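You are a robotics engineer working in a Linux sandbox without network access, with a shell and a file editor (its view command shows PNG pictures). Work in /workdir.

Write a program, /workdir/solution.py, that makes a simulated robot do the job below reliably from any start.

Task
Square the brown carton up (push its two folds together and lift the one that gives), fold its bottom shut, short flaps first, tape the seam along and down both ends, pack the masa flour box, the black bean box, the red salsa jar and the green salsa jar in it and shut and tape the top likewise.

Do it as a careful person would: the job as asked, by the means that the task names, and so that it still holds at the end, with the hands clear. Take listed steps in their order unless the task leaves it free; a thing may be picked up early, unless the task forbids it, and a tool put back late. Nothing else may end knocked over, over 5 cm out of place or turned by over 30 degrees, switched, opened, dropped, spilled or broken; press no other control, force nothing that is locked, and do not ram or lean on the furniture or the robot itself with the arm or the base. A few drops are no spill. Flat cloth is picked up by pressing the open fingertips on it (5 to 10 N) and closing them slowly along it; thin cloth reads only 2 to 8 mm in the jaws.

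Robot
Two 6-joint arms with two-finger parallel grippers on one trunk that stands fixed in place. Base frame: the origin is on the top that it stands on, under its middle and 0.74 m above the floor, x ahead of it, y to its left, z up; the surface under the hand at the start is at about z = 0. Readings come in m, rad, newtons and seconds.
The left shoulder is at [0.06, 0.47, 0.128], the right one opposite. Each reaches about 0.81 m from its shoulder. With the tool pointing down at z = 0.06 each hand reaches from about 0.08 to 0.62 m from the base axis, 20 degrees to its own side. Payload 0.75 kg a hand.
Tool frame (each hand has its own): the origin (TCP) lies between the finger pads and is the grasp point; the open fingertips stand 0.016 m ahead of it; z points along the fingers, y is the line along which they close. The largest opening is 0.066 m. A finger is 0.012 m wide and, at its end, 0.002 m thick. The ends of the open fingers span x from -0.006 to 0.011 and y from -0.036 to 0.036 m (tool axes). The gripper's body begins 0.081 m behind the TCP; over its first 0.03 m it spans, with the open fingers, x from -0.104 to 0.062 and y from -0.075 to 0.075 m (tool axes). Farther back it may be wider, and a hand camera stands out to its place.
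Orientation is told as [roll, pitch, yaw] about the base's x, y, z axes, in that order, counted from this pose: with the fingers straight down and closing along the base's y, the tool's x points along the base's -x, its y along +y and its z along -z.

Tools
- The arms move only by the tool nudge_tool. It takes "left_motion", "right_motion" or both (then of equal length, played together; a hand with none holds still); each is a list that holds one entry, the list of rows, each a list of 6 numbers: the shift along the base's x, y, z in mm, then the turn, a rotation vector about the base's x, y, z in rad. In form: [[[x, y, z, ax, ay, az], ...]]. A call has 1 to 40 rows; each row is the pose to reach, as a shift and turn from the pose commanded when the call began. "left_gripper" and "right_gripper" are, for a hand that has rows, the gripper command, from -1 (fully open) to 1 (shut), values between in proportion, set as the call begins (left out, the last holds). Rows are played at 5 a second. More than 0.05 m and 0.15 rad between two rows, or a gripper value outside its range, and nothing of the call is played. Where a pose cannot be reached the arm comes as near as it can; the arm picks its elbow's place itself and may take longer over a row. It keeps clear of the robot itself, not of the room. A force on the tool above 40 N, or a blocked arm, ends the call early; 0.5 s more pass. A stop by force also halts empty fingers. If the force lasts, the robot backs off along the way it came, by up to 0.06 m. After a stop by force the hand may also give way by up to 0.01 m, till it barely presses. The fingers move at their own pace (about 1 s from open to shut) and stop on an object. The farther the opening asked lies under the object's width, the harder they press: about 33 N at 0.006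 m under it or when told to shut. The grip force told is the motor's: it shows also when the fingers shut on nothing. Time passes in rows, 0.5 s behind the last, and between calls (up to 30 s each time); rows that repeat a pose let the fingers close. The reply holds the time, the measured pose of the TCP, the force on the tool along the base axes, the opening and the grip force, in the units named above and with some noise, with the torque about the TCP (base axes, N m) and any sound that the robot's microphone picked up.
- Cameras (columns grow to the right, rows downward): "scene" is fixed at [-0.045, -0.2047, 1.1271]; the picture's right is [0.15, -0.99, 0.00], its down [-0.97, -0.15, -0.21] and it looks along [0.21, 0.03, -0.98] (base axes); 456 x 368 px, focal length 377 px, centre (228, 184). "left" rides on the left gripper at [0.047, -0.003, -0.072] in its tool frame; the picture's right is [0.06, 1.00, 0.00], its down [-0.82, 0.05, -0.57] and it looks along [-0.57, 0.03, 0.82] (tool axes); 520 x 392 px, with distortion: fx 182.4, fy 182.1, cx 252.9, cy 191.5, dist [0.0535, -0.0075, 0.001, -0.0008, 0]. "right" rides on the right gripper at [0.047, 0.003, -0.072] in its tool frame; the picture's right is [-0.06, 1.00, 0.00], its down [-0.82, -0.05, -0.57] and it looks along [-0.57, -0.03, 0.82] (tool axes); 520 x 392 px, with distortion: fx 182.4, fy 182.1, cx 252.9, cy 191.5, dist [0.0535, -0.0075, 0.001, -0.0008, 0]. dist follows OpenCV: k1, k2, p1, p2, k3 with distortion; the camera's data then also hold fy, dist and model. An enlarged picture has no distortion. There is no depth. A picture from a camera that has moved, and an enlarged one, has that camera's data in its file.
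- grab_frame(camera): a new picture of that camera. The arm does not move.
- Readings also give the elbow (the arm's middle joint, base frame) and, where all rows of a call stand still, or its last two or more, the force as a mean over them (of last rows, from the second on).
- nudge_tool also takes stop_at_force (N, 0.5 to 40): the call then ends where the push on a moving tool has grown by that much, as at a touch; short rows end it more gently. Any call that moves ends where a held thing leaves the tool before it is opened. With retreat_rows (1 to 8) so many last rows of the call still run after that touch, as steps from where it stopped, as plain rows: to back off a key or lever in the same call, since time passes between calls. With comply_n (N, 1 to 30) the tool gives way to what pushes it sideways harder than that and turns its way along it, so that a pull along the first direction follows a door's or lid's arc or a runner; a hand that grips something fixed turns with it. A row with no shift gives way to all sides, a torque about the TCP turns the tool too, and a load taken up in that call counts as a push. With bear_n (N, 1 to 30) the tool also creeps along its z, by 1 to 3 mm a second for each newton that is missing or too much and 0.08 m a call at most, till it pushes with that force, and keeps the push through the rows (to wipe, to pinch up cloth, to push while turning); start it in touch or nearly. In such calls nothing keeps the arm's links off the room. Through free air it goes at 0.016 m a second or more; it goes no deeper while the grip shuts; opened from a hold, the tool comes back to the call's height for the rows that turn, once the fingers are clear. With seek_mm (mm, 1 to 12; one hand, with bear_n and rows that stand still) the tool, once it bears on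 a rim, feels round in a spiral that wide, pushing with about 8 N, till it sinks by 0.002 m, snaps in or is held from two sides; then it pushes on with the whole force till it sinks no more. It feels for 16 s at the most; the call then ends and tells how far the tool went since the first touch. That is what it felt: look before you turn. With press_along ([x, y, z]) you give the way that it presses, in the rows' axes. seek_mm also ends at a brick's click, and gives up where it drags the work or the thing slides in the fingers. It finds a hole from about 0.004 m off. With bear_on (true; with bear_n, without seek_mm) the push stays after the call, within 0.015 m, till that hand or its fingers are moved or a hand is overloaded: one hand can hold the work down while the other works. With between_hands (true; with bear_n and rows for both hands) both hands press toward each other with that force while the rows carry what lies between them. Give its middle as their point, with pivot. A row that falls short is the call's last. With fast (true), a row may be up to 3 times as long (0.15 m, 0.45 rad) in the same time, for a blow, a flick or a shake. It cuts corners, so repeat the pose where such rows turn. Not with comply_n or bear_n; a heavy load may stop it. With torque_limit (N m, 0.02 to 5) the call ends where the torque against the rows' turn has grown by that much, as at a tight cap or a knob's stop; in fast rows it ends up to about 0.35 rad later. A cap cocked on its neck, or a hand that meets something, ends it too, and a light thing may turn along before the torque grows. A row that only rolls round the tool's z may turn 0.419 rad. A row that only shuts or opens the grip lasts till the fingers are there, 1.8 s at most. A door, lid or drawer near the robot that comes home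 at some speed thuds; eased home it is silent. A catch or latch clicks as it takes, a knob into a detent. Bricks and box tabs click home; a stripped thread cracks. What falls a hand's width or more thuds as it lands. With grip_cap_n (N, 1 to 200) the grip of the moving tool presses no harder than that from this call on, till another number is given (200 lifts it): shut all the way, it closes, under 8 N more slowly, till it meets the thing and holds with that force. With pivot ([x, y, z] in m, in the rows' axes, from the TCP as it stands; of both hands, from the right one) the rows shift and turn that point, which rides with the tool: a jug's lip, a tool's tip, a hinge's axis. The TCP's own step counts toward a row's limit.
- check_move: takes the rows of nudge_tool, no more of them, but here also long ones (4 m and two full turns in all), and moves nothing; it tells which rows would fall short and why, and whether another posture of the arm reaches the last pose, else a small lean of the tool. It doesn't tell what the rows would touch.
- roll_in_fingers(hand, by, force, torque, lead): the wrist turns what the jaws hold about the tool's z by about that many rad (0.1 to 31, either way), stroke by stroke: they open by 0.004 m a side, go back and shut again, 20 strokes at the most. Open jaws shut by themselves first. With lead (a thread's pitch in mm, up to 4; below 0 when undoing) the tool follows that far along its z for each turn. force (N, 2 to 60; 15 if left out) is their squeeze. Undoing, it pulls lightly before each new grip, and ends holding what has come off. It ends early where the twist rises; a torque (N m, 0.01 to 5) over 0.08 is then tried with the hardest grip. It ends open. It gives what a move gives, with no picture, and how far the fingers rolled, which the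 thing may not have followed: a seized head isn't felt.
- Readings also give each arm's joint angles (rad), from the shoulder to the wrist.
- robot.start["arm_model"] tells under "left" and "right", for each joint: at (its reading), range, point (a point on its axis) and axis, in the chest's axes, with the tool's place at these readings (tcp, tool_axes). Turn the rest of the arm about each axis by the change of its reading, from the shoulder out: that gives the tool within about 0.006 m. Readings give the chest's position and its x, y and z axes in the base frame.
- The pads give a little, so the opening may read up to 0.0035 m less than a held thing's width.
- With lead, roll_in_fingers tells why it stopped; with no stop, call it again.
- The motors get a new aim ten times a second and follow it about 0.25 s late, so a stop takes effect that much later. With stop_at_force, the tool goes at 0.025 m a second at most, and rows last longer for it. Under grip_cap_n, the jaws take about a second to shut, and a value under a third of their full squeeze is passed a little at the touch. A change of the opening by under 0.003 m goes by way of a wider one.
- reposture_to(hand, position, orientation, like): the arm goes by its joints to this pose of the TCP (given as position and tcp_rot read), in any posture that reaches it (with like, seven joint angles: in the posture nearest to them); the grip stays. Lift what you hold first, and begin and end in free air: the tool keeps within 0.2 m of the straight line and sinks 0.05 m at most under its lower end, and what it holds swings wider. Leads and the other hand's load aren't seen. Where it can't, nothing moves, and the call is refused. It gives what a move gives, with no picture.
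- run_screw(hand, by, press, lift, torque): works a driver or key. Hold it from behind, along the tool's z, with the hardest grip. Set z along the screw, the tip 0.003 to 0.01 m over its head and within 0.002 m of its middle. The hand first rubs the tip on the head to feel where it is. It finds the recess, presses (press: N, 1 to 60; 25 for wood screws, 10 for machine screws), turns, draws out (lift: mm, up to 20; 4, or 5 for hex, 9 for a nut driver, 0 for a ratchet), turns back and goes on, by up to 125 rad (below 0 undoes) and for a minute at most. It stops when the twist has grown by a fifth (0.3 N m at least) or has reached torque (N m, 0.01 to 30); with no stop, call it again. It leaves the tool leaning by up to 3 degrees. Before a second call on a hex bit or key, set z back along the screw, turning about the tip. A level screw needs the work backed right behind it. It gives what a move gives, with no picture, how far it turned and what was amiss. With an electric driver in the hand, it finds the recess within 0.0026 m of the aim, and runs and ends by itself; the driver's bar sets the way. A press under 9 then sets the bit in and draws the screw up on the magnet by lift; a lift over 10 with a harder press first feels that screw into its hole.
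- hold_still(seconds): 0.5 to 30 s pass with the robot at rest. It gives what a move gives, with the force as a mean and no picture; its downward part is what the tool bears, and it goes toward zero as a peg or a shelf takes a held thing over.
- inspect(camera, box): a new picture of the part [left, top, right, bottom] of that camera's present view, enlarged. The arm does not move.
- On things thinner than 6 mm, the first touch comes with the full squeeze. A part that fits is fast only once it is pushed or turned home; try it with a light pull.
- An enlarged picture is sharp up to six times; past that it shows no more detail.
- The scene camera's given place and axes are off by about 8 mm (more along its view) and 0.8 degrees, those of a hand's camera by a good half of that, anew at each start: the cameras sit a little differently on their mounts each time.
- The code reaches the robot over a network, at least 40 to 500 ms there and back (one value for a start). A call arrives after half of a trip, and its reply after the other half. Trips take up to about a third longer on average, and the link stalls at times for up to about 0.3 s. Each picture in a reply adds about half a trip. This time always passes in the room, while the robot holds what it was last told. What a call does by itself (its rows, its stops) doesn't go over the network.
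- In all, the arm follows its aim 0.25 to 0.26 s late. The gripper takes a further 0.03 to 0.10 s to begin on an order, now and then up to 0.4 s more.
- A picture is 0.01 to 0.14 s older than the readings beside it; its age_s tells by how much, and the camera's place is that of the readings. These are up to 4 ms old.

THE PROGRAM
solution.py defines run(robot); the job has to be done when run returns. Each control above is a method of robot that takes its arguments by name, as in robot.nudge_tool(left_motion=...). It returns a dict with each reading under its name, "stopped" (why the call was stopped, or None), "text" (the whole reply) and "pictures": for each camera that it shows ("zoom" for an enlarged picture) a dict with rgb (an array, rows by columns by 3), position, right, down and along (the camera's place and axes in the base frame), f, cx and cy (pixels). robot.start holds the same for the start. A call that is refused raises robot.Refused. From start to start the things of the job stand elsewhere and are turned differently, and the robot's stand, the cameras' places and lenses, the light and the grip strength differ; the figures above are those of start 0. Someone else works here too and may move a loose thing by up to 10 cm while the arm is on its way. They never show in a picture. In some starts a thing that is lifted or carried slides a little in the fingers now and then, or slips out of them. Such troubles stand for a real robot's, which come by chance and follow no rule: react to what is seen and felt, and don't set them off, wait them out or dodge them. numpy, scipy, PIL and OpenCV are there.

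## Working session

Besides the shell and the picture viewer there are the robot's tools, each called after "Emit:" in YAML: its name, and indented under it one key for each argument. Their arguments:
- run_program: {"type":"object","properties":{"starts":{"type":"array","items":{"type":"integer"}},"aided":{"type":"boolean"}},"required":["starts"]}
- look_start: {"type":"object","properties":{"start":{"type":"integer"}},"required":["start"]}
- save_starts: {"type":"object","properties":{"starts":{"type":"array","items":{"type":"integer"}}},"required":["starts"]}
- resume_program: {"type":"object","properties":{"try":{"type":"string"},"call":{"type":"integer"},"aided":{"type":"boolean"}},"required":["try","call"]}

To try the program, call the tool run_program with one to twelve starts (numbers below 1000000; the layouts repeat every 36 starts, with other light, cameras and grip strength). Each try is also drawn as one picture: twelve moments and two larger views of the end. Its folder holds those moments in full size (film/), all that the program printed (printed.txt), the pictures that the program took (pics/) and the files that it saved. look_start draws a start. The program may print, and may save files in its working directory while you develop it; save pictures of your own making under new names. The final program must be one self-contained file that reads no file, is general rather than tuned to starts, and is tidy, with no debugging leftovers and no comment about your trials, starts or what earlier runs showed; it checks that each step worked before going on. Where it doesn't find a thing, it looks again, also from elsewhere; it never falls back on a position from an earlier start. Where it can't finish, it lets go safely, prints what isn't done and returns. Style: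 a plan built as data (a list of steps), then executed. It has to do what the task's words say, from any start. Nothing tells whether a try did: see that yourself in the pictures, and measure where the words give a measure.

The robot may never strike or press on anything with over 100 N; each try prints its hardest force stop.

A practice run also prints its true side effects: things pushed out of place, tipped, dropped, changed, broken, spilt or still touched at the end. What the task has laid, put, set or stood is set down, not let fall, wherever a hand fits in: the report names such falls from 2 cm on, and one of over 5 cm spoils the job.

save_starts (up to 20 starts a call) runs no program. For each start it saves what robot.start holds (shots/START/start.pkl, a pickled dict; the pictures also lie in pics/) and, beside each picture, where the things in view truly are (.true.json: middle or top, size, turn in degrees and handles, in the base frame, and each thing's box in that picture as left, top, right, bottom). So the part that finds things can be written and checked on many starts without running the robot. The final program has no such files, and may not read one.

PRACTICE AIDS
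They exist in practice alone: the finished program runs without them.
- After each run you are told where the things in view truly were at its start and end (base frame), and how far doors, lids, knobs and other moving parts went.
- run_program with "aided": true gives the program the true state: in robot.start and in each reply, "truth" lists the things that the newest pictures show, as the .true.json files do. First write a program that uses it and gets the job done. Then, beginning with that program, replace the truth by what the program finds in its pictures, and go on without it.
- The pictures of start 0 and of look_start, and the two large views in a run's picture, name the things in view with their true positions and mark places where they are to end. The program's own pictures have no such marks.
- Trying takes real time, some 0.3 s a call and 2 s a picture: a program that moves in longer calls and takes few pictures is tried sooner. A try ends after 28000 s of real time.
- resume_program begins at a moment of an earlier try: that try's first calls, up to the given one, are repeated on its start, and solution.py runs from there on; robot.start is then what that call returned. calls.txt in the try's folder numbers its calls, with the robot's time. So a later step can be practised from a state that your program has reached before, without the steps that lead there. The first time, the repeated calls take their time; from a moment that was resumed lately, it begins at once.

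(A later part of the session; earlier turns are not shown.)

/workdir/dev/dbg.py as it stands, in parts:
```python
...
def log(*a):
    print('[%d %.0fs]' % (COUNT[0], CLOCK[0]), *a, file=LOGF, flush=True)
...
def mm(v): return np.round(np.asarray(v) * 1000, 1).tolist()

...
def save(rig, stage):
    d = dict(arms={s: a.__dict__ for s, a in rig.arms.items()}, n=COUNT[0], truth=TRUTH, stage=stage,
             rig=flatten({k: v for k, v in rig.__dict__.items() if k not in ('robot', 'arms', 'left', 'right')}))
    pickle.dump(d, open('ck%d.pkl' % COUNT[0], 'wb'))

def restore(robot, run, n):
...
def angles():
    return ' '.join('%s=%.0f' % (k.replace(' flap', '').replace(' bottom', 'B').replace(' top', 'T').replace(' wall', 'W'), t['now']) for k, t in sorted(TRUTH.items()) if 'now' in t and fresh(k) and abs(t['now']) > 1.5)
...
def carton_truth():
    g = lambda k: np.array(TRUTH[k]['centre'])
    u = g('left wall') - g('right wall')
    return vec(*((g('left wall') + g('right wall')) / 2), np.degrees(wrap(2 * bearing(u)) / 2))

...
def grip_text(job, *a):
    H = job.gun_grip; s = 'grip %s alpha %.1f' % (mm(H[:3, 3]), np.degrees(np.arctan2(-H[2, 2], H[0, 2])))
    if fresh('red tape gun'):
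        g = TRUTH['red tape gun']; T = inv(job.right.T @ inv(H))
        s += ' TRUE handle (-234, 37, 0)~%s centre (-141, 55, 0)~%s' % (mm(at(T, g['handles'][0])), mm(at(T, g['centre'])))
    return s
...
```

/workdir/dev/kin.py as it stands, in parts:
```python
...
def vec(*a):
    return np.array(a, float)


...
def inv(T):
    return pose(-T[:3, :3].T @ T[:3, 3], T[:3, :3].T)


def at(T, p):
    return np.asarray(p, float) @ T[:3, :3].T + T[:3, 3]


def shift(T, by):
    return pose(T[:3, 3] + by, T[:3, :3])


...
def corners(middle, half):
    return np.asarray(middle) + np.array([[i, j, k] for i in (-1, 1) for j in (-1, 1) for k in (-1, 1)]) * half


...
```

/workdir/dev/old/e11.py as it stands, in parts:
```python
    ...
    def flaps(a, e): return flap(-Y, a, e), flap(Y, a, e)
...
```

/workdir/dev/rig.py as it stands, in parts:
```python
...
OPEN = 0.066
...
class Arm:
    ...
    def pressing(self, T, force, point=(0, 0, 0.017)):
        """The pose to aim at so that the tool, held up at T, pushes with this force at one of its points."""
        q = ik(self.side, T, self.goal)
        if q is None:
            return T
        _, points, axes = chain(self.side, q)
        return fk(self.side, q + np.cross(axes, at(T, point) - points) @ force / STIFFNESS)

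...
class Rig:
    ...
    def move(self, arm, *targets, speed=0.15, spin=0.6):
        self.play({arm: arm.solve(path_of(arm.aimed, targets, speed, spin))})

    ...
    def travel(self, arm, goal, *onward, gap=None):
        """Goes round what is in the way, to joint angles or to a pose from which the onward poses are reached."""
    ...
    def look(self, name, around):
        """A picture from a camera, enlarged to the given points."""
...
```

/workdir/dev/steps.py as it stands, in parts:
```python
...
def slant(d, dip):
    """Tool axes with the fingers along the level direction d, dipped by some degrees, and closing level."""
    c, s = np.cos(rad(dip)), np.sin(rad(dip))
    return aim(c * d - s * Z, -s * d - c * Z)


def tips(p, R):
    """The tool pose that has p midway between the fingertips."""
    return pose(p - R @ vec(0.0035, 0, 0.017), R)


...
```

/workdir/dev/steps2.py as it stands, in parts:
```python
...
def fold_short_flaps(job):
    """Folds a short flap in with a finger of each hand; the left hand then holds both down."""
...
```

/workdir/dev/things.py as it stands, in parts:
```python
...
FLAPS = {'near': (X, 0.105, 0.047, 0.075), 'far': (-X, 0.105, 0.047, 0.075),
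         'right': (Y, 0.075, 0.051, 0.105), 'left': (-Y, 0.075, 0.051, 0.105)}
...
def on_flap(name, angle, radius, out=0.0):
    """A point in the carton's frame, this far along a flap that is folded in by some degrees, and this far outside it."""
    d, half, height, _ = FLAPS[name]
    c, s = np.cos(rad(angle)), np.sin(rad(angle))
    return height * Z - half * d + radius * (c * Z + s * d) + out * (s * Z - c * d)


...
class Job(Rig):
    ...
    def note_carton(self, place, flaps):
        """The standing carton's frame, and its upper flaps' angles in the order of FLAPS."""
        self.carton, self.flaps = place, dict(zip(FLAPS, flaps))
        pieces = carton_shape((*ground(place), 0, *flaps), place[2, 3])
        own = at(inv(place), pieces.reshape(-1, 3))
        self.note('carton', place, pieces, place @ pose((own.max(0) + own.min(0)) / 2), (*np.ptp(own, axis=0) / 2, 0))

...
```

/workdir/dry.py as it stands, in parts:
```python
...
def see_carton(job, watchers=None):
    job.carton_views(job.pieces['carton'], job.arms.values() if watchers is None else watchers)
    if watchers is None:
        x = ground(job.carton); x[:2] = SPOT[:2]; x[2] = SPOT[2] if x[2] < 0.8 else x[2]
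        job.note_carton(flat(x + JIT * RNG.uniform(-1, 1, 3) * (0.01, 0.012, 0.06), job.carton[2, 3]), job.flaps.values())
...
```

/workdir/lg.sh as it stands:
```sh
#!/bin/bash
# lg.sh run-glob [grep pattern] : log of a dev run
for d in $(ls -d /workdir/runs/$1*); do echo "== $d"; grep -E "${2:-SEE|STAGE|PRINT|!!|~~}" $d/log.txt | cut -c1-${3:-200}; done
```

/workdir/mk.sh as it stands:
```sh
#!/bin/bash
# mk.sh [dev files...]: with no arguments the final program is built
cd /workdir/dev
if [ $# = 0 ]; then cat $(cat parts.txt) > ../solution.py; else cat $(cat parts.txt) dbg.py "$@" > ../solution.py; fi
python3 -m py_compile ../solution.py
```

```bash
cd /workdir && ./lg.sh 063 'STAGE|SEE|PRINT|dab|guide|TRACE|fold_|press_seam' 170 | sed -e 's/backW=[0-9]* //; s/leftW=[0-9]* //; s/rightW=[0-9]*//; s/handle (-234, 37, 0)~//; s/centre (-141, 55, 0)~//' | head -100
```

```text
== /workdir/runs/063_start0
[179 0s] STAGE 6 shut the bottom cpu 0
[186 390s] SEE see_carton None [0.96] cpu 1.9 [231.7, 9.6] 25.3 flaps [46, 50, 0, 2] TRUE [230.5, 9.5, 127.0, 25.2] leftB=48 rightB=49 
[187 396s]     fold_short_flaps/travel_both/travel R [0.125, -0.08, 0.28] err [1.0, -0.3, -0.2] F [-1.2, -10.0, -6.2] gap 65.9
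[188 396s] TRACE [230.5, 9.5, 127.0, 25.2] leftB=48 rightB=49 
[189 400s]     fold_short_flaps/travel_both/travel L [0.281, 0.04, 0.282] err [0.8, 0.2, 0.2] F [-7.2, 12.5, -7.5] gap 65.8
[190 400s] TRACE [230.5, 9.5, 127.0, 25.2] leftB=48 rightB=49 
[191 405s]     dev_run/fold_short_flaps/move_both L [0.228, 0.027, 0.181] err [1.9, 1.2, 5.4] F [4.4, -10.1, 4.4] gap 65.8 R [0.153, -0.065, 0.183] err [0.9, 0.5, 4.4] F 
[192 405s] TRACE [230.0, 9.5, 126.0, 25.1] leftB=97 rightB=102 
[193 408s]     dev_run/fold_short_flaps/move R [0.131, -0.079, 0.265] err [2.5, -1.8, -0.4] F [1.2, 0.6, -4.4] gap 65.9
[194 408s] TRACE [229.5, 8.5, 126.5, 25.2] leftB=97 rightB=91 
[195 410s]     dev_run/fold_short_flaps/move L [0.228, 0.026, 0.173] err [1.8, 0.9, 8.9] F [3.1, -7.5, 8.9] gap 65.8
[196 410s] TRACE [229.5, 8.5, 126.0, 25.2] frontB=-2 leftB=104 rightB=97 
[197 418s]     dev_run/fold_long_flaps/travel R [0.292, -0.118, 0.233] err [0.1, 0.0, -1.0] F [5.6, 3.8, -0.8] gap 65.9
[198 418s] TRACE [229.5, 8.5, 126.0, 25.2] frontB=-2 leftB=105 rightB=96 
[199 423s]     dev_run/fold_long_flaps/move R [0.25, -0.03, 0.191] err [0.3, 4.7, 21.6] F [2.2, 4.9, 12.2] gap 65.9
[200 423s] TRACE [229.0, 12.5, 126.0, 25.8] backB=91 frontT=2 leftB=106 rightB=97 
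[201 425s]     dev_run/fold_long_flaps/move L [0.216, 0.053, 0.29] err [2.1, 0.4, 1.3] F [0.9, -0.3, -4.4] gap 66.2
[202 425s] TRACE [229.0, 12.5, 126.0, 25.8] backB=90 frontT=2 leftB=90 rightB=90 
[203 428s]     dev_run/fold_long_flaps/travel L [0.177, 0.126, 0.303] err [0.5, 0.3, 0.7] F [2.7, -5.6, 4.3] gap 66.2
[204 428s] TRACE [229.0, 12.5, 126.0, 25.8] backB=90 leftB=90 rightB=90 
[205 431s]     dev_run/fold_long_flaps/move L [0.177, 0.127, 0.242] err [0.3, 0.5, -0.3] F [1.5, -3.9, 1.5] gap 66.2
[206 431s] TRACE [229.0, 12.5, 126.0, 25.8] backB=90 leftB=90 rightB=90 
[207 435s]     dev_run/fold_long_flaps/move L [0.221, 0.029, 0.207] err [0.4, -5.4, 31.9] F [-3.7, 2.9, 28.2] gap 65.5
[208 435s] TRACE [243.5, -19.0, 129.0, 25.5] backB=90 backT=16 frontB=78 leftB=90 rightB=90 
[209 438s]     dev_run/fold_long_flaps/move L [0.207, 0.06, 0.288] err [-1.0, 1.0, 4.2] F [0.0, 0.5, -4.5] gap 66.2
[210 438s] TRACE [245.0, -23.5, 126.0, 25.8] backB=90 backT=13 frontB=40 leftB=90 rightB=90 
[211 443s]     fold_long_flaps/press_seam/travel L [0.17, -0.002, 0.27] err [-0.1, -1.3, 4.5] F [0.4, 1.9, 1.6] gap 66.2
[212 443s] TRACE [245.0, -23.5, 126.0, 25.8] backB=90 backT=13 frontB=40 leftB=90 rightB=90 
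[213 445s]     fold_long_flaps/press_seam/settle L [0.169, 0.0, 0.262] err [-0.8, 1.2, -3.9] F [0.3, -0.1, 3.3] gap 66.2
[214 445s] TRACE [245.0, -23.5, 126.0, 25.8] backB=90 backT=13 frontB=40 leftB=90 rightB=90 
[215 447s]     fold_long_flaps/press_seam/settle L [0.169, -0.001, 0.265] err [-0.3, 0.4, -1.2] F [-1.4, 9.3, -4.6] gap 66.2
[216 447s] TRACE [245.0, -23.5, 126.0, 25.8] backB=90 backT=13 frontB=40 leftB=90 rightB=90 
[217 450s]     fold_long_flaps/press_seam/move L [0.173, -0.013, 0.19] err [-2.3, 2.2, 15.8] F [-3.5, 12.6, 10.9] gap 66.2
[218 450s] TRACE [246.0, -24.5, 125.0, 25.8] backB=90 backT=14 frontB=40 leftB=90 rightB=90 
[218 450s]    ~~ dev_run/fold_long_flaps/move right {'arm': -10}
[219 453s]     dev_run/fold_long_flaps/move R [0.285, -0.103, 0.229] err [-0.1, 0.3, 0.4] F [6.3, 5.3, -0.6] gap 65.9
[220 453s] TRACE [246.5, -26.5, 125.0, 25.7] backB=52 backT=14 frontB=40 frontT=-3 leftB=88 rightB=88 
[222 458s] TRACE [246.5, -27.5, 125.0, 25.7] backB=52 backT=14 frontB=40 frontT=-3 leftB=88 rightB=88 
[224 458s] SEE see_carton None [0.91] cpu 1.4 [249.8, -24.3] 26.0 flaps [68, 95, 73, 100] TRUE [246.5, -27.5, 125.0, 25.7] backB=52 backT=14 frontB=40 frontT=-3 
[224 458s] STAGE 7 tape the bottom cpu 5
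[227 466s] SEE see_gun True [0.72, 0.88] cpu 0.2 [0.278, -0.576, -1.519] err at grip [-2.7, -2.0, 0.0] -0.1
[231 473s] SEE see_gun_grip None [0.91] cpu 0.2 grip [-174.9, 37.0, -4.7] alpha 90.0 TRUE [-231.4, 38.0, -0.8] [-137.3, 56.1, -1
[234 481s] SEE see_gun_grip None [0.94] cpu 0.1 grip [-174.0, 37.0, -4.4] alpha 89.1 TRUE [-232.3, 36.7, 1.3] [-138.4, 53.7, 0.4
[235 486s]     tape/guide/move R [0.424, 0.04, 0.296] err [-0.0, 1.3, -3.3] F [-12.7, -9.0, -5.7] gap 21.8
[237 489s]     lay/dab/move R [0.42, 0.035, 0.297] err [0.5, -1.0, -2.0] F [-14.9, -11.5, -6.1] gap 21.8
[238 489s] SEE see_gun_grip None [0.94] cpu 0.1 grip [-174.2, 37.0, -4.2] alpha 89.3 TRUE [-231.5, 35.0, 0.3] [-138.4, 53.7, -0.
[239 493s]     lay/dab/move R [0.422, 0.035, 0.301] err [1.9, -1.2, -2.3] F [-14.8, -10.5, -5.9] gap 21.8
[240 493s] SEE see_gun_grip None [0.96] cpu 0.1 grip [-174.1, 37.0, -4.1] alpha 89.4 TRUE [-231.5, 34.1, 0.4] [-138.5, 53.1, 0.1
[241 496s]     lay/dab/move R [0.424, 0.029, 0.293] err [1.3, -0.5, -2.8] F [-14.8, -10.9, -5.2] gap 21.8
[242 496s] SEE see_gun_grip None [0.92] cpu 0.1 grip [-176.6, 37.0, -3.9] alpha 89.1 TRUE [-233.8, 34.3, 0.8] [-140.7, 53.9, 0.3
[243 500s]     lay/dab/move R [0.419, 0.041, 0.3] err [2.2, -1.0, -1.5] F [-11.5, -9.1, -6.1] gap 21.8
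[244 500s] SEE see_gun_grip None [0.95] cpu 0.2 grip [-175.3, 37.0, -4.1] alpha 89.3 TRUE [-231.6, 34.5, 0.9] [-138.6, 53.4, 0.4
[245 504s]     lay/dab/move R [0.421, 0.035, 0.316] err [1.2, -0.4, -2.2] F [-15.1, -11.3, -7.2] gap 21.8
[246 504s] SEE see_gun_grip None [0.96] cpu 0.2 grip [-175.1, 37.0, -4.1] alpha 89.4 TRUE [-231.4, 33.7, 1.1] [-138.2, 52.7, -0.
[247 507s]     lay/dab/move R [0.422, 0.035, 0.32] err [2.2, -1.0, -1.9] F [-10.7, -8.1, -5.6] gap 21.9
[248 507s] SEE see_gun_grip None [0.94] cpu 0.1 grip [-175.5, 37.0, -4.1] alpha 89.4 TRUE [-231.8, 34.6, 0.8] [-138.5, 53.2, -0.
[249 510s]     lay/dab/move R [0.424, 0.028, 0.313] err [1.2, -1.7, -1.7] F [-15.1, -11.0, -6.7] gap 21.9
[250 510s] SEE see_gun_grip None [0.93] cpu 0.1 grip [-176.2, 37.0, -4.1] alpha 89.5 TRUE [-231.9, 34.9, 1.0] [-138.7, 53.8, -0.
[251 514s]     lay/dab/move R [0.419, 0.041, 0.318] err [2.5, -1.3, -1.3] F [-15.6, -11.8, -7.1] gap 21.9
[252 514s] SEE see_gun_grip None [0.93] cpu 0.2 grip [-178.4, 37.0, -4.0] alpha 89.2 TRUE [-234.0, 34.6, 0.6] [-140.6, 52.9, -0.
[253 517s]     lay/dab/move R [0.422, 0.035, 0.336] err [1.7, -0.5, -2.6] F [-16.0, -12.2, -7.9] gap 21.9
[254 517s] SEE see_gun_grip None [0.94] cpu 0.2 grip [-178.4, 37.0, -4.0] alpha 89.2 TRUE [-233.0, 33.9, 0.8] [-140.0, 52.7, 0.6
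[255 521s]     lay/dab/move R [0.422, 0.034, 0.341] err [1.9, -0.8, -2.0] F [-15.3, -11.8, -6.8] gap 21.9
[256 521s] SEE see_gun_grip None [0.92] cpu 0.1 grip [-179.2, 37.0, -3.9] alpha 89.1 TRUE [-234.3, 34.6, 0.9] [-141.1, 52.8, 0.4
[257 524s]     lay/dab/move R [0.425, 0.028, 0.334] err [1.1, -1.1, -1.8] F [-14.9, -11.0, -6.5] gap 21.9
[258 524s] SEE see_gun_grip None [0.92] cpu 0.2 grip [-178.5, 37.0, -3.9] alpha 89.3 TRUE [-232.6, 34.1, 1.1] [-139.6, 53.4, 0.8
[259 528s]     lay/dab/move R [0.419, 0.04, 0.337] err [1.8, -1.3, -1.4] F [-16.3, -12.1, -7.4] gap 21.9
[260 528s] SEE see_gun_grip None [0.95] cpu 0.1 grip [-178.0, 37.0, -4.1] alpha 89.4 TRUE [-231.3, 34.2, 0.4] [-138.3, 53.2, 0.1
[260 528s] PRINT Could not tape the bottom: the tape does not stick.
[263 533s] SEE see_gun_grip None [0.95] cpu 0.2 grip [-177.2, 37.0, -4.5] alpha 89.4 TRUE [-230.5, 35.4, 2.0] [-137.6, 54.2, 0.6
[269 545s] SEE see_gun True [0.69, 0.87] cpu 0.2 [0.276, -0.58, -1.519] err at grip [-2.2, -2.0, 0.0] -0.0
[283 571s] SEE see_carton None [0.94] cpu 1.7 [247.3, -27.3] 26.4 flaps [65, 102, 54, 114] TRUE [245.0, -28.5, 126.0, 26.3] backB=50 backT=6 frontB=40 leftB=87 l
[283 571s] PRINT Could not tape the bottom: the left arm cannot reach [ 0.193 -0.054  0.195].
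[293 592s] PRINT Not done: tape the bottom 293
```

```bash
cd /workdir && ls runs/063_start0/pics | head -40 | tr '\n' ' '; ./mont.py 063 zoom 3 500 9:15:1
```

```text
223_zoom.json 223_zoom.png 224_zoom.json 224_zoom.png 225_zoom.json 225_zoom.png 228_zoom.json 228_zoom.png 230_zoom.json 230_zoom.png 232_zoom.json 232_zoom.png 234_zoom.json 234_zoom.png 236_zoom.json 236_zoom.png 239_zoom.json 239_zoom.png 241_zoom.json 241_zoom.png 243_zoom.json 243_zoom.png 245_zoom.json 245_zoom.png 247_zoom.json 247_zoom.png 249_zoom.json 249_zoom.png 251_zoom.json 251_zoom.png 254_zoom.json 254_zoom.png 256_zoom.json 256_zoom.png 258_zoom.json 258_zoom.png 260_zoom.json 260_zoom.png 262_zoom.json 262_zoom.png /workdir/runs/063_start0 6
```

View /workdir/tmp/m.png

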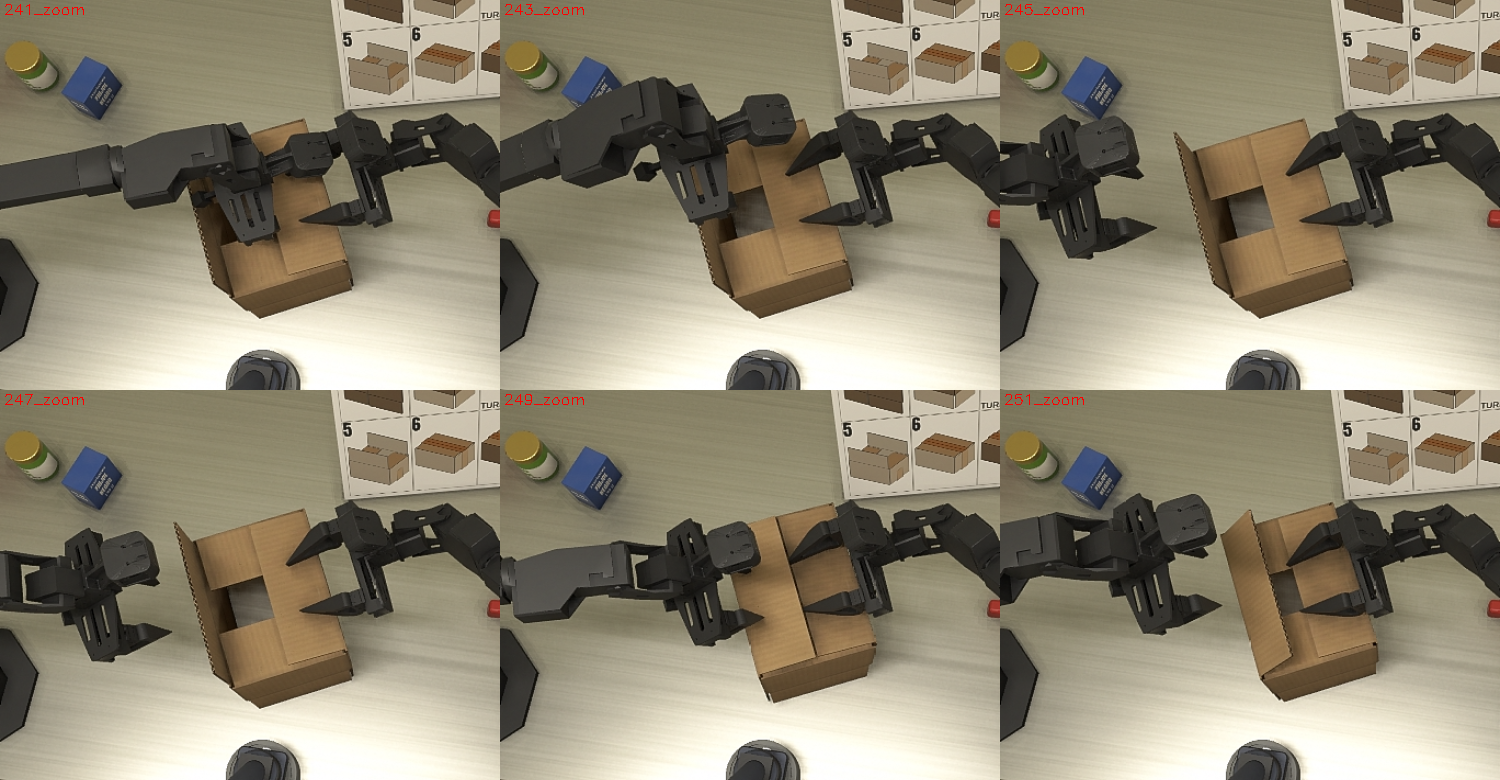

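```bash
cd /workdir && cat > dev/x1.py <<'E'


def run(robot):
    job, _ = restore(robot, '060_start0', 179)
    job.see_carton(); fold_short_flaps(job)
    left, right, C = job.left, job.right, job.carton
    def pushed(name, angle, radius, dip):
        return C @ tips(on_flap(name, angle, radius, 0.004) - 0.001 * Z, slant(FLAPS[name][0], dip))
    def sweep(name):
        return np.linspace(max(job.flaps[name] - 28, -72), 102, 14)
    way = [pushed('right', angle, np.interp(angle, (0, 45, 90), (0.058, 0.062, 0.05)), 18) for angle in sweep('right')]
    job.travel(right, shift(way[0], -0.02 * C[:3, 1]), *way, gap=OPEN)
    hold = pushed('right', 90, 0.045, 18)
    job.move(right, *way, right.pressing(hold, -12 * Z), speed=0.06)
    job.note_carton(C, (90, 90, 90, job.flaps['left']))
    job.move(left, shift(left.aimed, 0.06 * Z), shift(left.aimed, 0.125 * Z + 0.03 * C[:3, 1]))
    way = [pushed('left', angle, 0.057, 61) for angle in sweep('left')]
    beside = shift(way[0], 0.02 * C[:3, 1])
    job.travel(left, shift(beside, 0.06 * Z), beside, *way)
    job.move(left, beside, speed=0.1)
    save(job, 6)
    for a, T in list(zip(sweep('left'), way))[2:]:
        job.move(left, T, speed=0.06)
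        job.look('scene', corners(vec(0.23, 0, 0.1), 0.2))
        tip = lambda arm: mm(at(inv(C), at(arm.T, (0.0035, 0, 0.017))))
        log('X', round(a), 'Ltip', tip(left), 'FL', (left.force @ C[:3, :3]).round(0), 'Rtip', tip(right), 'FR', (right.force @ C[:3, :3]).round(0), mm(at(inv(C), carton_truth()[:3])), angles())
E
./mk.sh x1.py
```

```text
(no output)
```

Emit:
resume_program:
  try: "060_start0"
  call: 179
  aided: true

```text
start 0: the program ran to its end; ended at 447 s after 41 calls; force stops 0; side effects: kit carton back bottom is still touched; kit carton front bottom is still touched; kit carton does not stay where it was left; picture: runs/064_start0/film.png
truly, at the start (base frame, m): masa flour box middle [0.235, 0.176, 0.038], turned 149.0 degrees; brown carton inside top [0.012, -0.191, 0.079], turned -89.0 degrees; black bean box middle [0.312, -0.132, 0.033], turned 86.0 degrees; red salsa jar middle [0.41, 0.084, 0.036], turned 130.0 degrees; green salsa jar middle [0.223, -0.033, 0.036], turned 179.0 degrees; red tape gun middle [0.328, -0.435, 0.029], turned -87.0 degrees; brown carton back top flap middle [0.147, -0.339, 0.011], turned to 0.0 degrees (shut 90.0, open 0.0); brown carton back wall middle [0.058, -0.34, 0.011], turned to 178.0 degrees (shut 90.0, open 0.0); brown carton front top flap middle [0.145, -0.189, 0.002], turned to 0.0 degrees (shut 90.0, open 0.0); brown carton left top flap middle [0.141, -0.159, 0.008], turned to 0.0 degrees (shut 90.0, open 0.0); brown carton back bottom flap middle [-0.031, -0.341, 0.011], turned to 0.0 degrees (shut 90.0, open 0.0); carton leaflet middle [0.603, -0.216, 0.133], turned -76.0 degrees; brown carton left wall middle [0.056, -0.16, 0.008], turned to 2.0 degrees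 (shut 90.0, open 0.0)
truly, at the end (base frame, m): brown carton middle [0.209, 0.049, 0.136], turned -155.0 degrees; brown carton inside top [0.243, -0.024, 0.173], turned -155.0 degrees; black bean box middle [0.42, 0.352, 0.033], turned 163.0 degrees; red salsa jar middle [0.431, 0.549, 0.036], turned -177.0 degrees; green salsa jar middle [0.442, 0.451, 0.036], turned -111.0 degrees; brown carton front bottom flap middle [0.227, 0.011, 0.19], turned to 78.4 degrees (shut 90.0, open 0.0); brown carton back bottom flap middle [0.264, -0.057, 0.175], turned to 90.3 degrees (shut 90.0, open 0.0); brown carton right bottom flap middle [0.183, -0.051, 0.175], turned to 90.0 degrees (shut 90.0, open 0.0); brown carton left bottom flap middle [0.308, 0.006, 0.175], turned to 90.0 degrees (shut 90.0, open 0.0); brown carton back wall middle [0.278, -0.087, 0.122], turned to 88.3 degrees (shut 90.0, open 0.0); brown carton right wall middle [0.147, -0.065, 0.129], turned to 91.7 degrees (shut 90.0, open 0.0); brown carton left wall middle [0.34, 0.027, 0.129], turned to 91.7 degrees (shut 90.0, open 0.0); brown carton right top flap middle [0.144, -0.057, 0.044], turned to 0.3 degrees (shut 90.0, open 0.0); brown carton left top flap middle [0.337, 0.034, 0.044], turned to -0.2 degrees (shut 90.0, open 0.0); carton leaflet middle [0.603, -0.216, 0.133], turned -76.0 degrees
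truly, parts that move: brown carton back top flap turns from 90 (shut) to 0 (open) degrees: 0 at the start, 0 to 18.4 on the way, 16.4 at the end; brown carton back wall turns from 90 (shut) to 0 (open) degrees: 178 at the start, 88.2 to 178 on the way, 88.3 at the end; brown carton front top flap turns from 90 (shut) to 0 (open) degrees: 0 at the start, -0.3 to 2.6 on the way, -0.2 at the end; brown carton left top flap turns from 90 (shut) to 0 (open) degrees: 0 at the start, -0.2 to 0 on the way, -0.2 at the end; brown carton back bottom flap turns from 90 (shut) to 0 (open) degrees: 0 at the start, 0 to 90.8 on the way, 90.3 at the end; brown carton left wall turns from 90 (shut) to 0 (open) degrees: 2 at the start, 2 to 91.8 on the way, 91.7 at the end; brown carton right wall turns from 90 (shut) to 0 (open) degrees: 91.8 at the start, 91.2 to 91.8 on the way, 91.7 at the end; brown carton right bottom flap turns from 90 (shut) to 0 (open) degrees: 49.3 at the start, 49.3 to 102 on the way, 90 at the end
```

```bash
cd /workdir && ./lg.sh 064 ' X ' 230 | sed -e 's/backW=[0-9]* //; s/leftW=[0-9]* //; s/rightW=[0-9]*//'
```

```text
== /workdir/runs/064_start0
[198 426s] X -7 Ltip [0.0, 86.7, 106.3] FL [ 0.  6. -3.] Rtip [-1.1, -29.7, 57.0] FR [ 3.  3. 12.] [-1.4, 3.5, 0.0] backB=90 backT=2 leftB=90 rightB=90 
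[200 428s] X 3 Ltip [-0.9, 76.9, 106.6] FL [-1.  9. -4.] Rtip [-1.0, -30.1, 57.0] FR [ 3.  1. 12.] [-1.3, -1.0, 0.0] backB=90 backT=6 frontB=4 leftB=90 rightB=90 
[202 430s] X 13 Ltip [-1.1, 67.2, 106.7] FL [ 0.  9. -4.] Rtip [-1.1, -30.5, 56.1] FR [ 2.  1. 12.] [-1.1, -9.9, 0.0] backB=90 backT=11 frontB=4 leftB=90 rightB=90 
[204 432s] X 23 Ltip [-1.5, 57.6, 104.7] FL [ 0.  9. -4.] Rtip [-1.4, -30.9, 55.6] FR [ 1.  2. 12.] [-1.4, -17.5, -1.0] backB=90 backT=16 frontB=5 leftB=90 rightB=90 
[206 434s] X 33 Ltip [-1.5, 49.6, 100.8] FL [-0. 11. -2.] Rtip [-1.7, -31.3, 54.8] FR [ 1.  2. 12.] [-1.3, -22.0, -1.0] backB=90 backT=18 frontB=8 leftB=90 rightB=90 
[208 436s] X 43 Ltip [-1.7, 42.4, 95.1] FL [-0. 12. -2.] Rtip [-0.6, -32.0, 56.7] FR [ 1.  0. 14.] [-1.2, -26.5, 1.0] backB=90 backT=17 frontB=9 leftB=90 rightB=90 
[210 438s] X 53 Ltip [-2.3, 34.2, 90.0] FL [-0.  9.  2.] Rtip [-0.0, -32.5, 58.8] FR [-2. -2. 15.] [-1.0, -33.2, 4.0] backB=90 backT=16 frontB=9 leftB=90 rightB=90 
[212 439s] X 62 Ltip [-2.1, 28.4, 88.6] FL [-0. 10.  8.] Rtip [0.2, -33.0, 59.0] FR [-1. -2. 14.] [-1.0, -33.2, 4.0] backB=90 backT=16 frontB=18 leftB=90 rightB=90 
[214 441s] X 72 Ltip [-2.1, 21.2, 83.9] FL [-1.  6. 13.] Rtip [0.1, -32.7, 58.8] FR [ 1.  1. 15.] [-1.0, -33.2, 4.0] backB=90 backT=16 frontB=34 leftB=90 rightB=90 
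[216 443s] X 82 Ltip [-2.0, 16.6, 76.6] FL [-1.  2. 13.] Rtip [0.0, -31.2, 58.1] FR [ 1.  3. 12.] [-1.0, -32.1, 3.0] backB=90 backT=16 frontB=50 leftB=90 rightB=90 
[218 445s] X 92 Ltip [-2.1, 14.7, 72.2] FL [-1.  3. 17.] Rtip [-0.1, -30.9, 58.1] FR [ 1.  4. 11.] [-1.3, -31.4, 3.0] backB=90 backT=16 frontB=62 leftB=90 rightB=90 
[220 446s] X 102 Ltip [-2.0, 14.0, 64.6] FL [-2.  4. 20.] Rtip [-0.2, -29.7, 57.3] FR [ 1.  4. 12.] [-1.1, -30.9, 3.0] backB=90 backT=16 frontB=78 leftB=90 rightB=90 
```

```bash
cd /workdir && ls runs/064_start0/*.pkl; cat > dev/x1.py <<'E'


def run(robot):
    job, _ = restore(robot, '064_start0', 196)
    left, right, C = job.left, job.right, job.carton
    def pushed(name, angle, radius, dip):
        return C @ tips(on_flap(name, angle, radius, 0.004) - 0.001 * Z, slant(FLAPS[name][0], dip))
    def sweep(name):
        return np.linspace(max(job.flaps[name] - 28, -72), 102, 14)
    job.move(right, right.pressing(pushed('right', 90, 0.045, 38), -12 * Z), speed=0.06, spin=0.3)
    way = [pushed('left', angle, 0.063, 61) for angle in sweep('left')]
    for a, T in list(zip(sweep('left'), way))[2:]:
        job.move(left, T, speed=0.06)
        job.look('scene', corners(vec(0.23, 0, 0.1), 0.2))
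        tip = lambda arm: mm(at(inv(C), at(arm.T, (0.0035, 0, 0.017))))
        log('X', round(a), 'Ltip', tip(left), 'FL', (left.force @ C[:3, :3]).round(0), 'Rtip', tip(right), 'FR', (right.force @ C[:3, :3]).round(0), mm(at(inv(C), carton_truth()[:3])), angles())
E
./mk.sh x1.py
```

```text
runs/064_start0/ck196.pkl
```

Emit:
resume_program:
  try: "064_start0"
  call: 196
  aided: true

```text
start 0: the program ran to its end; ended at 449 s after 25 calls; force stops 0; side effects: kit carton left bottom is still touched; kit carton right bottom is still touched; kit carton front bottom is still touched; kit carton back bottom is still touched; picture: runs/065_start0/film.png
truly, at the start (base frame, m): masa flour box middle [0.235, 0.176, 0.038], turned 149.0 degrees; brown carton inside top [0.012, -0.191, 0.079], turned -89.0 degrees; black bean box middle [0.312, -0.132, 0.033], turned 86.0 degrees; red salsa jar middle [0.41, 0.084, 0.036], turned 130.0 degrees; green salsa jar middle [0.223, -0.033, 0.036], turned 179.0 degrees; red tape gun middle [0.328, -0.435, 0.029], turned -87.0 degrees; brown carton back top flap middle [0.147, -0.339, 0.011], turned to 0.0 degrees (shut 90.0, open 0.0); brown carton back wall middle [0.058, -0.34, 0.011], turned to 178.0 degrees (shut 90.0, open 0.0); brown carton front top flap middle [0.145, -0.189, 0.002], turned to 0.0 degrees (shut 90.0, open 0.0); brown carton left top flap middle [0.141, -0.159, 0.008], turned to 0.0 degrees (shut 90.0, open 0.0); brown carton back bottom flap middle [-0.031, -0.341, 0.011], turned to 0.0 degrees (shut 90.0, open 0.0); carton leaflet middle [0.603, -0.216, 0.133], turned -76.0 degrees; brown carton left wall middle [0.056, -0.16, 0.008], turned to 2.0 degrees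 (shut 90.0, open 0.0)
truly, at the end (base frame, m): brown carton middle [0.214, 0.04, 0.141], turned -154.0 degrees; brown carton inside top [0.25, -0.033, 0.175], turned -154.0 degrees; black bean box middle [0.42, 0.352, 0.033], turned 163.0 degrees; red salsa jar middle [0.431, 0.549, 0.036], turned -177.0 degrees; green salsa jar middle [0.442, 0.451, 0.036], turned -111.0 degrees; brown carton front bottom flap middle [0.233, 0.002, 0.203], turned to 65.0 degrees (shut 90.0, open 0.0); brown carton back bottom flap middle [0.269, -0.068, 0.178], turned to 87.3 degrees (shut 90.0, open 0.0); brown carton right bottom flap middle [0.189, -0.062, 0.176], turned to 91.5 degrees (shut 90.0, open 0.0); brown carton left bottom flap middle [0.313, -0.004, 0.176], turned to 91.2 degrees (shut 90.0, open 0.0); brown carton back wall middle [0.283, -0.096, 0.121], turned to 89.0 degrees (shut 90.0, open 0.0); brown carton right wall middle [0.152, -0.074, 0.131], turned to 91.0 degrees (shut 90.0, open 0.0); brown carton left wall middle [0.345, 0.019, 0.131], turned to 91.0 degrees (shut 90.0, open 0.0); brown carton front top flap middle [0.209, 0.05, 0.053], turned to 0.9 degrees (shut 90.0, open 0.0); brown carton right top flap middle [0.147, -0.064, 0.047], turned to 0.1 degrees (shut 90.0, open 0.0); brown carton left top flap middle [0.34, 0.029, 0.047], turned to -0.0 degrees (shut 90.0, open 0.0); carton leaflet middle [0.603, -0.216, 0.133], turned -76.0 degrees
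truly, parts that move: brown carton back top flap turns from 90 (shut) to 0 (open) degrees: 0 at the start, 0 to 16.1 on the way, 15.2 at the end; brown carton back wall turns from 90 (shut) to 0 (open) degrees: 178 at the start, 88.2 to 178 on the way, 89 at the end; brown carton front top flap turns from 90 (shut) to 0 (open) degrees: 0 at the start, -0.2 to 2.9 on the way, 0.9 at the end; brown carton left top flap turns from 90 (shut) to 0 (open) degrees: 0 at the start, 0 to 0 on the way, -0 at the end; brown carton back bottom flap turns from 90 (shut) to 0 (open) degrees: 0 at the start, 0 to 90.9 on the way, 87.3 at the end; brown carton left wall turns from 90 (shut) to 0 (open) degrees: 2 at the start, 2 to 91.8 on the way, 91 at the end; brown carton right wall turns from 90 (shut) to 0 (open) degrees: 91.8 at the start, 90.9 to 91.8 on the way, 91 at the end; brown carton right bottom flap turns from 90 (shut) to 0 (open) degrees: 49.3 at the start, 49.3 to 102.5 on the way, 91.5 at the end
```

```bash
cd /workdir && ./lg.sh 065 ' X |~~' 230 | sed -e 's/backW=[0-9]* //; s/leftW=[0-9]* //; s/rightW=[0-9]*//'
```

```text
== /workdir/runs/065_start0
[199 428s] X -7 Ltip [-0.5, 86.8, 113.0] FL [-0.  6. -4.] Rtip [-0.8, -30.5, 55.9] FR [-2. -1.  6.] [-1.4, 3.5, 0.0] backB=90 backT=2 leftB=90 rightB=90 
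[201 430s] X 3 Ltip [-0.5, 76.1, 113.2] FL [ 1.  8. -4.] Rtip [-0.8, -30.6, 55.9] FR [-2. -1.  7.] [-1.7, -1.9, 0.0] backB=90 backT=6 frontB=4 leftB=90 rightB=90 
[203 432s] X 13 Ltip [-1.1, 65.5, 112.5] FL [-0. 10. -4.] Rtip [-0.9, -30.8, 55.9] FR [-1. -2.  7.] [-0.9, -9.5, 1.0] backB=90 backT=9 frontB=5 leftB=90 rightB=90 
[205 434s] X 23 Ltip [-2.1, 55.7, 110.3] FL [ 0. 10. -3.] Rtip [-0.9, -30.6, 56.1] FR [-1. -2.  6.] [-0.9, -16.6, 2.0] backB=90 backT=13 frontB=5 leftB=90 rightB=90 
[207 436s] X 33 Ltip [-1.8, 46.0, 105.7] FL [ 0. 10. -3.] Rtip [-0.9, -30.6, 56.2] FR [-1. -1.  7.] [-1.2, -24.2, 2.0] backB=90 backT=16 frontB=5 leftB=90 rightB=90 
[209 438s] X 43 Ltip [-2.0, 37.4, 99.6] FL [ 1. 11. -2.] Rtip [-1.1, -30.6, 57.6] FR [-2. -2.  8.] [-1.1, -28.7, 3.0] backB=90 backT=16 frontB=8 leftB=90 rightB=90 
[211 439s] X 53 Ltip [-1.3, 29.8, 92.7] FL [-0. 12. -1.] Rtip [-1.1, -32.1, 55.7] FR [-1. -2.  7.] [-0.9, -37.6, 5.0] backB=90 backT=14 frontB=7 leftB=91 rightB=91 
[213 441s] X 62 Ltip [-2.1, 22.5, 89.4] FL [-1.  7.  6.] Rtip [0.2, -33.6, 54.6] FR [ 0. -2.  7.] [-0.1, -43.0, 6.0] backB=89 backT=14 frontB=8 leftB=93 rightB=94 
[215 443s] X 72 Ltip [-2.3, 17.4, 88.6] FL [-0.  9. 14.] Rtip [0.3, -33.7, 54.5] FR [-0. -3.  6.] [-0.3, -43.4, 6.0] backB=89 backT=14 frontB=17 leftB=93 rightB=94 
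[217 445s] X 82 Ltip [-1.9, 10.9, 83.1] FL [-1.  5. 16.] Rtip [-0.1, -32.8, 55.0] FR [ 0. -0.  6.] [-0.4, -42.3, 6.0] backB=88 backT=15 frontB=38 leftB=92 rightB=93 
[219 447s] X 92 Ltip [-2.0, 8.6, 76.0] FL [-1.  4. 20.] Rtip [-0.2, -31.1, 56.0] FR [0. 1. 5.] [-0.4, -41.2, 5.0] backB=88 backT=15 frontB=53 leftB=92 rightB=92 
[221 448s] X 102 Ltip [-1.7, 7.7, 72.1] FL [-3.  5. 26.] Rtip [-0.2, -30.5, 56.2] FR [0. 1. 6.] [-0.2, -40.8, 5.0] backB=87 backT=15 frontB=65 leftB=91 rightB=92 
```

```bash
cd /workdir && cat > dev/x1.py <<'E'


def run(robot):
    job, _ = restore(robot, '064_start0', 196)
    left, right, C = job.left, job.right, job.carton
    def pushed(angle, out, up=0):
        return C @ tips(on_flap('left', angle, 0.06, out) + up * Z, slant(-Y, 75))
    def step(a, T):
        job.move(left, T, speed=0.06)
        job.look('scene', corners(vec(0.23, 0, 0.1), 0.2))
        tip = lambda arm: mm(at(inv(C), at(arm.T, (0.0035, 0, 0.017))))
        log('X', round(a), 'Ltip', tip(left), 'FL', (left.force @ C[:3, :3]).round(0), 'FR', (right.force @ C[:3, :3]).round(0), mm(at(inv(C), carton_truth()[:3])), angles())
    job.move(left, shift(left.aimed, 0.05 * Z), pushed(15, -0.006, 0.04), pushed(15, -0.006))
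    for a in (8, 0, -7, -14, -21, -30):
        step(a, pushed(a, -0.006))
    job.move(left, pushed(10, -0.006), pushed(10, -0.006, 0.04), pushed(-40, 0.005, 0.04), pushed(-40, 0.005))
    for a in (-25, -10, 0, 10, 20, 30, 40):
        step(a, pushed(a, 0.005))
E
./mk.sh x1.py
```

```text
(no output)
```

Emit:
resume_program:
  try: "064_start0"
  call: 196
  aided: true

```text
start 0: the program ran to its end; ended at 454 s after 28 calls; force stops 0; side effects: kit carton back bottom is still touched; kit carton front bottom is still touched; picture: runs/066_start0/film.png
truly, at the start (base frame, m): masa flour box middle [0.235, 0.176, 0.038], turned 149.0 degrees; brown carton inside top [0.012, -0.191, 0.079], turned -89.0 degrees; black bean box middle [0.312, -0.132, 0.033], turned 86.0 degrees; red salsa jar middle [0.41, 0.084, 0.036], turned 130.0 degrees; green salsa jar middle [0.223, -0.033, 0.036], turned 179.0 degrees; red tape gun middle [0.328, -0.435, 0.029], turned -87.0 degrees; brown carton back top flap middle [0.147, -0.339, 0.011], turned to 0.0 degrees (shut 90.0, open 0.0); brown carton back wall middle [0.058, -0.34, 0.011], turned to 178.0 degrees (shut 90.0, open 0.0); brown carton front top flap middle [0.145, -0.189, 0.002], turned to 0.0 degrees (shut 90.0, open 0.0); brown carton left top flap middle [0.141, -0.159, 0.008], turned to 0.0 degrees (shut 90.0, open 0.0); brown carton back bottom flap middle [-0.031, -0.341, 0.011], turned to 0.0 degrees (shut 90.0, open 0.0); carton leaflet middle [0.603, -0.216, 0.133], turned -76.0 degrees; brown carton left wall middle [0.056, -0.16, 0.008], turned to 2.0 degrees (shut 90.0, open 0.0)
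truly, at the end (base frame, m): brown carton middle [0.205, 0.056, 0.134], turned -154.0 degrees; brown carton inside top [0.24, -0.016, 0.172], turned -154.0 degrees; black bean box middle [0.42, 0.352, 0.033], turned 163.0 degrees; red salsa jar middle [0.431, 0.549, 0.036], turned -177.0 degrees; green salsa jar middle [0.442, 0.451, 0.036], turned -111.0 degrees; brown carton back bottom flap middle [0.26, -0.049, 0.175], turned to 90.3 degrees (shut 90.0, open 0.0); brown carton front bottom flap middle [0.211, 0.044, 0.222], turned to 10.1 degrees (shut 90.0, open 0.0); brown carton right bottom flap middle [0.179, -0.044, 0.175], turned to 90.0 degrees (shut 90.0, open 0.0); brown carton left bottom flap middle [0.304, 0.013, 0.174], turned to 90.0 degrees (shut 90.0, open 0.0); brown carton back wall middle [0.275, -0.08, 0.122], turned to 88.5 degrees (shut 90.0, open 0.0); brown carton right wall middle [0.144, -0.058, 0.128], turned to 91.5 degrees (shut 90.0, open 0.0); brown carton left wall middle [0.337, 0.034, 0.128], turned to 91.5 degrees (shut 90.0, open 0.0); brown carton front top flap middle [0.203, 0.062, 0.045], turned to 1.3 degrees (shut 90.0, open 0.0); brown carton right top flap middle [0.141, -0.052, 0.043], turned to 0.1 degrees (shut 90.0, open 0.0); brown carton left top flap middle [0.334, 0.04, 0.043], turned to 0.0 degrees (shut 90.0, open 0.0); carton leaflet middle [0.603, -0.216, 0.133], turned -76.0 degrees
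truly, parts that move: brown carton back top flap turns from 90 (shut) to 0 (open) degrees: 0 at the start, -4.8 to 1.9 on the way, 1.9 at the end; brown carton back wall turns from 90 (shut) to 0 (open) degrees: 178 at the start, 88.5 to 178 on the way, 88.5 at the end; brown carton front top flap turns from 90 (shut) to 0 (open) degrees: 0 at the start, 0 to 12.9 on the way, 1.3 at the end; brown carton left top flap turns from 90 (shut) to 0 (open) degrees: 0 at the start, 0 to 0 on the way, 0 at the end; brown carton back bottom flap turns from 90 (shut) to 0 (open) degrees: 0 at the start, 0 to 90.3 on the way, 90.3 at the end; brown carton left wall turns from 90 (shut) to 0 (open) degrees: 2 at the start, 2 to 91.5 on the way, 91.5 at the end; brown carton front bottom flap turns from 90 (shut) to 0 (open) degrees: -1.5 at the start, -12.8 to 10.1 on the way, 10.1 at the end; brown carton right bottom flap turns from 90 (shut) to 0 (open) degrees: 90 at the start, 89.7 to 90 on the way, 90 at the end
```

```bash
cd /workdir && ./lg.sh 066 ' X |~~' 230 | sed -e 's/backW=[0-9]* //; s/leftW=[0-9]* //; s/rightW=[0-9]*//'
```

```text
== /workdir/runs/066_start0
[199 428s] X 8 Ltip [1.9, 61.8, 110.3] FL [-1. -9.  4.] FR [ 3.  2. 12.] [-1.4, 3.5, 0.0] backB=90 backT=2 frontT=3 leftB=90 rightB=90 
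[201 430s] X 0 Ltip [1.5, 68.1, 111.6] FL [  0. -11.   2.] FR [ 2.  2. 13.] [-1.4, 3.5, 0.0] backB=90 frontB=-3 frontT=3 leftB=90 rightB=90 
[203 432s] X -7 Ltip [1.1, 74.7, 111.3] FL [ -0. -11.   3.] FR [ 3.  1. 12.] [-1.4, 5.7, 0.0] backB=90 frontB=-6 frontT=5 leftB=90 rightB=90 
[205 434s] X -14 Ltip [1.2, 81.7, 110.9] FL [  1. -11.   4.] FR [ 3.  1. 12.] [-1.1, 8.9, 0.0] backB=90 backT=-2 frontB=-9 frontT=7 leftB=90 rightB=90 
[207 435s] X -21 Ltip [1.1, 89.4, 109.8] FL [  1. -13.   4.] FR [ 2.  1. 10.] [-1.2, 13.3, 0.0] backB=90 backT=-4 frontB=-11 frontT=10 leftB=90 rightB=90 
[209 437s] X -30 Ltip [1.2, 97.2, 108.6] FL [ -0. -12.   4.] FR [ 3.  0. 13.] [-1.1, 18.3, -1.0] backB=90 backT=-5 frontB=-13 frontT=13 leftB=90 rightB=90 
[212 442s] X -25 Ltip [-0.6, 105.1, 103.6] FL [ 0.  6. -4.] FR [ 1.  1. 12.] [-1.3, 8.4, 0.0] backB=90 backT=2 frontT=6 leftB=90 rightB=90 
[214 444s] X -10 Ltip [-0.3, 91.1, 109.9] FL [ 1.  8. -4.] FR [ 0.  0. 13.] [-1.0, 6.6, 0.0] backB=90 backT=2 frontT=5 leftB=90 rightB=90 
[216 446s] X 0 Ltip [-0.4, 81.4, 110.7] FL [-1.  9. -5.] FR [ 1.  1. 12.] [-0.9, 2.2, 0.0] backB=90 frontB=3 leftB=90 rightB=90 
[218 448s] X 10 Ltip [-0.1, 71.6, 111.1] FL [ 0.  9. -6.] FR [ 0.  0. 11.] [-1.2, -5.4, 0.0] backB=90 frontB=4 leftB=90 rightB=90 
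[220 449s] X 20 Ltip [-1.3, 61.2, 110.1] FL [-0. 11. -4.] FR [ 1.  0. 12.] [-1.0, -13.3, 0.0] backB=90 frontB=5 leftB=90 rightB=90 
[222 451s] X 30 Ltip [-1.1, 51.4, 106.7] FL [-1. 12. -3.] FR [ 1.  0. 12.] [-0.9, -18.9, 0.0] backB=90 frontB=8 leftB=90 rightB=90 
[224 453s] X 40 Ltip [-1.5, 43.2, 102.1] FL [ 0. 14. -2.] FR [-1. -1. 14.] [-0.8, -23.3, 2.0] backB=90 frontB=10 leftB=90 rightB=90 
```

```bash
cd /workdir && cat > dev/x1.py <<'E'


def run(robot):
    job, _ = restore(robot, '060_start0', 179)
    job.see_carton(); fold_short_flaps(job)
    save(job, 6)
    left, right, C = job.left, job.right, job.carton
    def pushed(name, angle, radius, dip):
        return C @ tips(on_flap(name, angle, radius, 0.004) - 0.001 * Z, slant(FLAPS[name][0], dip))
    angles_ = [-20, -5, 2, 9, 16, 23, 30, 45, 60, 75]
    way = [pushed('right', angle, np.interp(angle, (0, 45, 90), (0.058, 0.062, 0.05)), 18) for angle in angles_]
    job.travel(right, shift(way[0], -0.02 * C[:3, 1]), *way, gap=OPEN)
    for a, T in zip(angles_, way):
        job.move(right, T, speed=0.06)
        job.look('scene', corners(vec(0.23, 0, 0.1), 0.2))
        tip = lambda arm: mm(at(inv(C), at(arm.T, (0.0035, 0, 0.017))))
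        log('X', round(a), 'Rtip', tip(right), 'FR', (right.force @ C[:3, :3]).round(0), 'FL', (left.force @ C[:3, :3]).round(0), mm(at(inv(C), carton_truth()[:3])), angles())
E
./mk.sh x1.py
```

```text
(no output)
```

Emit:
resume_program:
  try: "060_start0"
  call: 179
  aided: true

```text
start 0: the program ran to its end; ended at 433 s after 33 calls; force stops 0; side effects: kit carton left bottom is still touched; kit carton back bottom is still touched; kit carton right bottom is still touched; picture: runs/067_start0/film.png
truly, at the start (base frame, m): masa flour box middle [0.235, 0.176, 0.038], turned 149.0 degrees; brown carton inside top [0.012, -0.191, 0.079], turned -89.0 degrees; black bean box middle [0.312, -0.132, 0.033], turned 86.0 degrees; red salsa jar middle [0.41, 0.084, 0.036], turned 130.0 degrees; green salsa jar middle [0.223, -0.033, 0.036], turned 179.0 degrees; red tape gun middle [0.328, -0.435, 0.029], turned -87.0 degrees; brown carton back top flap middle [0.147, -0.339, 0.011], turned to 0.0 degrees (shut 90.0, open 0.0); brown carton back wall middle [0.058, -0.34, 0.011], turned to 178.0 degrees (shut 90.0, open 0.0); brown carton front top flap middle [0.145, -0.189, 0.002], turned to 0.0 degrees (shut 90.0, open 0.0); brown carton left top flap middle [0.141, -0.159, 0.008], turned to 0.0 degrees (shut 90.0, open 0.0); brown carton back bottom flap middle [-0.031, -0.341, 0.011], turned to 0.0 degrees (shut 90.0, open 0.0); carton leaflet middle [0.603, -0.216, 0.133], turned -76.0 degrees; brown carton left wall middle [0.056, -0.16, 0.008], turned to 2.0 degrees (shut 90.0, open 0.0)
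truly, at the end (base frame, m): brown carton middle [0.193, 0.082, 0.126], turned -155.0 degrees; black bean box middle [0.42, 0.352, 0.033], turned 163.0 degrees; red salsa jar middle [0.431, 0.549, 0.036], turned -177.0 degrees; green salsa jar middle [0.442, 0.451, 0.036], turned -111.0 degrees; brown carton back bottom flap middle [0.248, -0.023, 0.193], turned to 66.1 degrees (shut 90.0, open 0.0); brown carton left bottom flap middle [0.292, 0.043, 0.163], turned to 105.2 degrees (shut 90.0, open 0.0); brown carton right bottom flap middle [0.165, -0.015, 0.169], turned to 97.0 degrees (shut 90.0, open 0.0); brown carton front bottom flap middle [0.192, 0.083, 0.215], turned to -1.5 degrees (shut 90.0, open 0.0); brown carton back wall middle [0.263, -0.055, 0.126], turned to 88.3 degrees (shut 90.0, open 0.0); brown carton left wall middle [0.325, 0.06, 0.126], turned to 91.7 degrees (shut 90.0, open 0.0); brown carton right wall middle [0.132, -0.032, 0.126], turned to 91.7 degrees (shut 90.0, open 0.0); brown carton front top flap middle [0.194, 0.08, 0.038], turned to 3.7 degrees (shut 90.0, open 0.0); brown carton left top flap middle [0.325, 0.06, 0.042], turned to 0.0 degrees (shut 90.0, open 0.0); brown carton right top flap middle [0.132, -0.032, 0.041], turned to 0.1 degrees (shut 90.0, open 0.0); carton leaflet middle [0.603, -0.216, 0.133], turned -76.0 degrees
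truly, parts that move: brown carton back top flap turns from 90 (shut) to 0 (open) degrees: 0 at the start, 0 to 1.6 on the way, 1.6 at the end; brown carton back wall turns from 90 (shut) to 0 (open) degrees: 178 at the start, 88.2 to 178 on the way, 88.3 at the end; brown carton front top flap turns from 90 (shut) to 0 (open) degrees: 0 at the start, -0.2 to 4.5 on the way, 3.7 at the end; brown carton left top flap turns from 90 (shut) to 0 (open) degrees: 0 at the start, 0 to 0 on the way, 0 at the end; brown carton back bottom flap turns from 90 (shut) to 0 (open) degrees: 0 at the start, 0 to 66.1 on the way, 66.1 at the end; brown carton left wall turns from 90 (shut) to 0 (open) degrees: 2 at the start, 2 to 91.8 on the way, 91.7 at the end; brown carton right wall turns from 90 (shut) to 0 (open) degrees: 91.8 at the start, 91.1 to 91.8 on the way, 91.7 at the end; brown carton right bottom flap turns from 90 (shut) to 0 (open) degrees: 49.3 at the start, 49.3 to 101.7 on the way, 97 at the end
```

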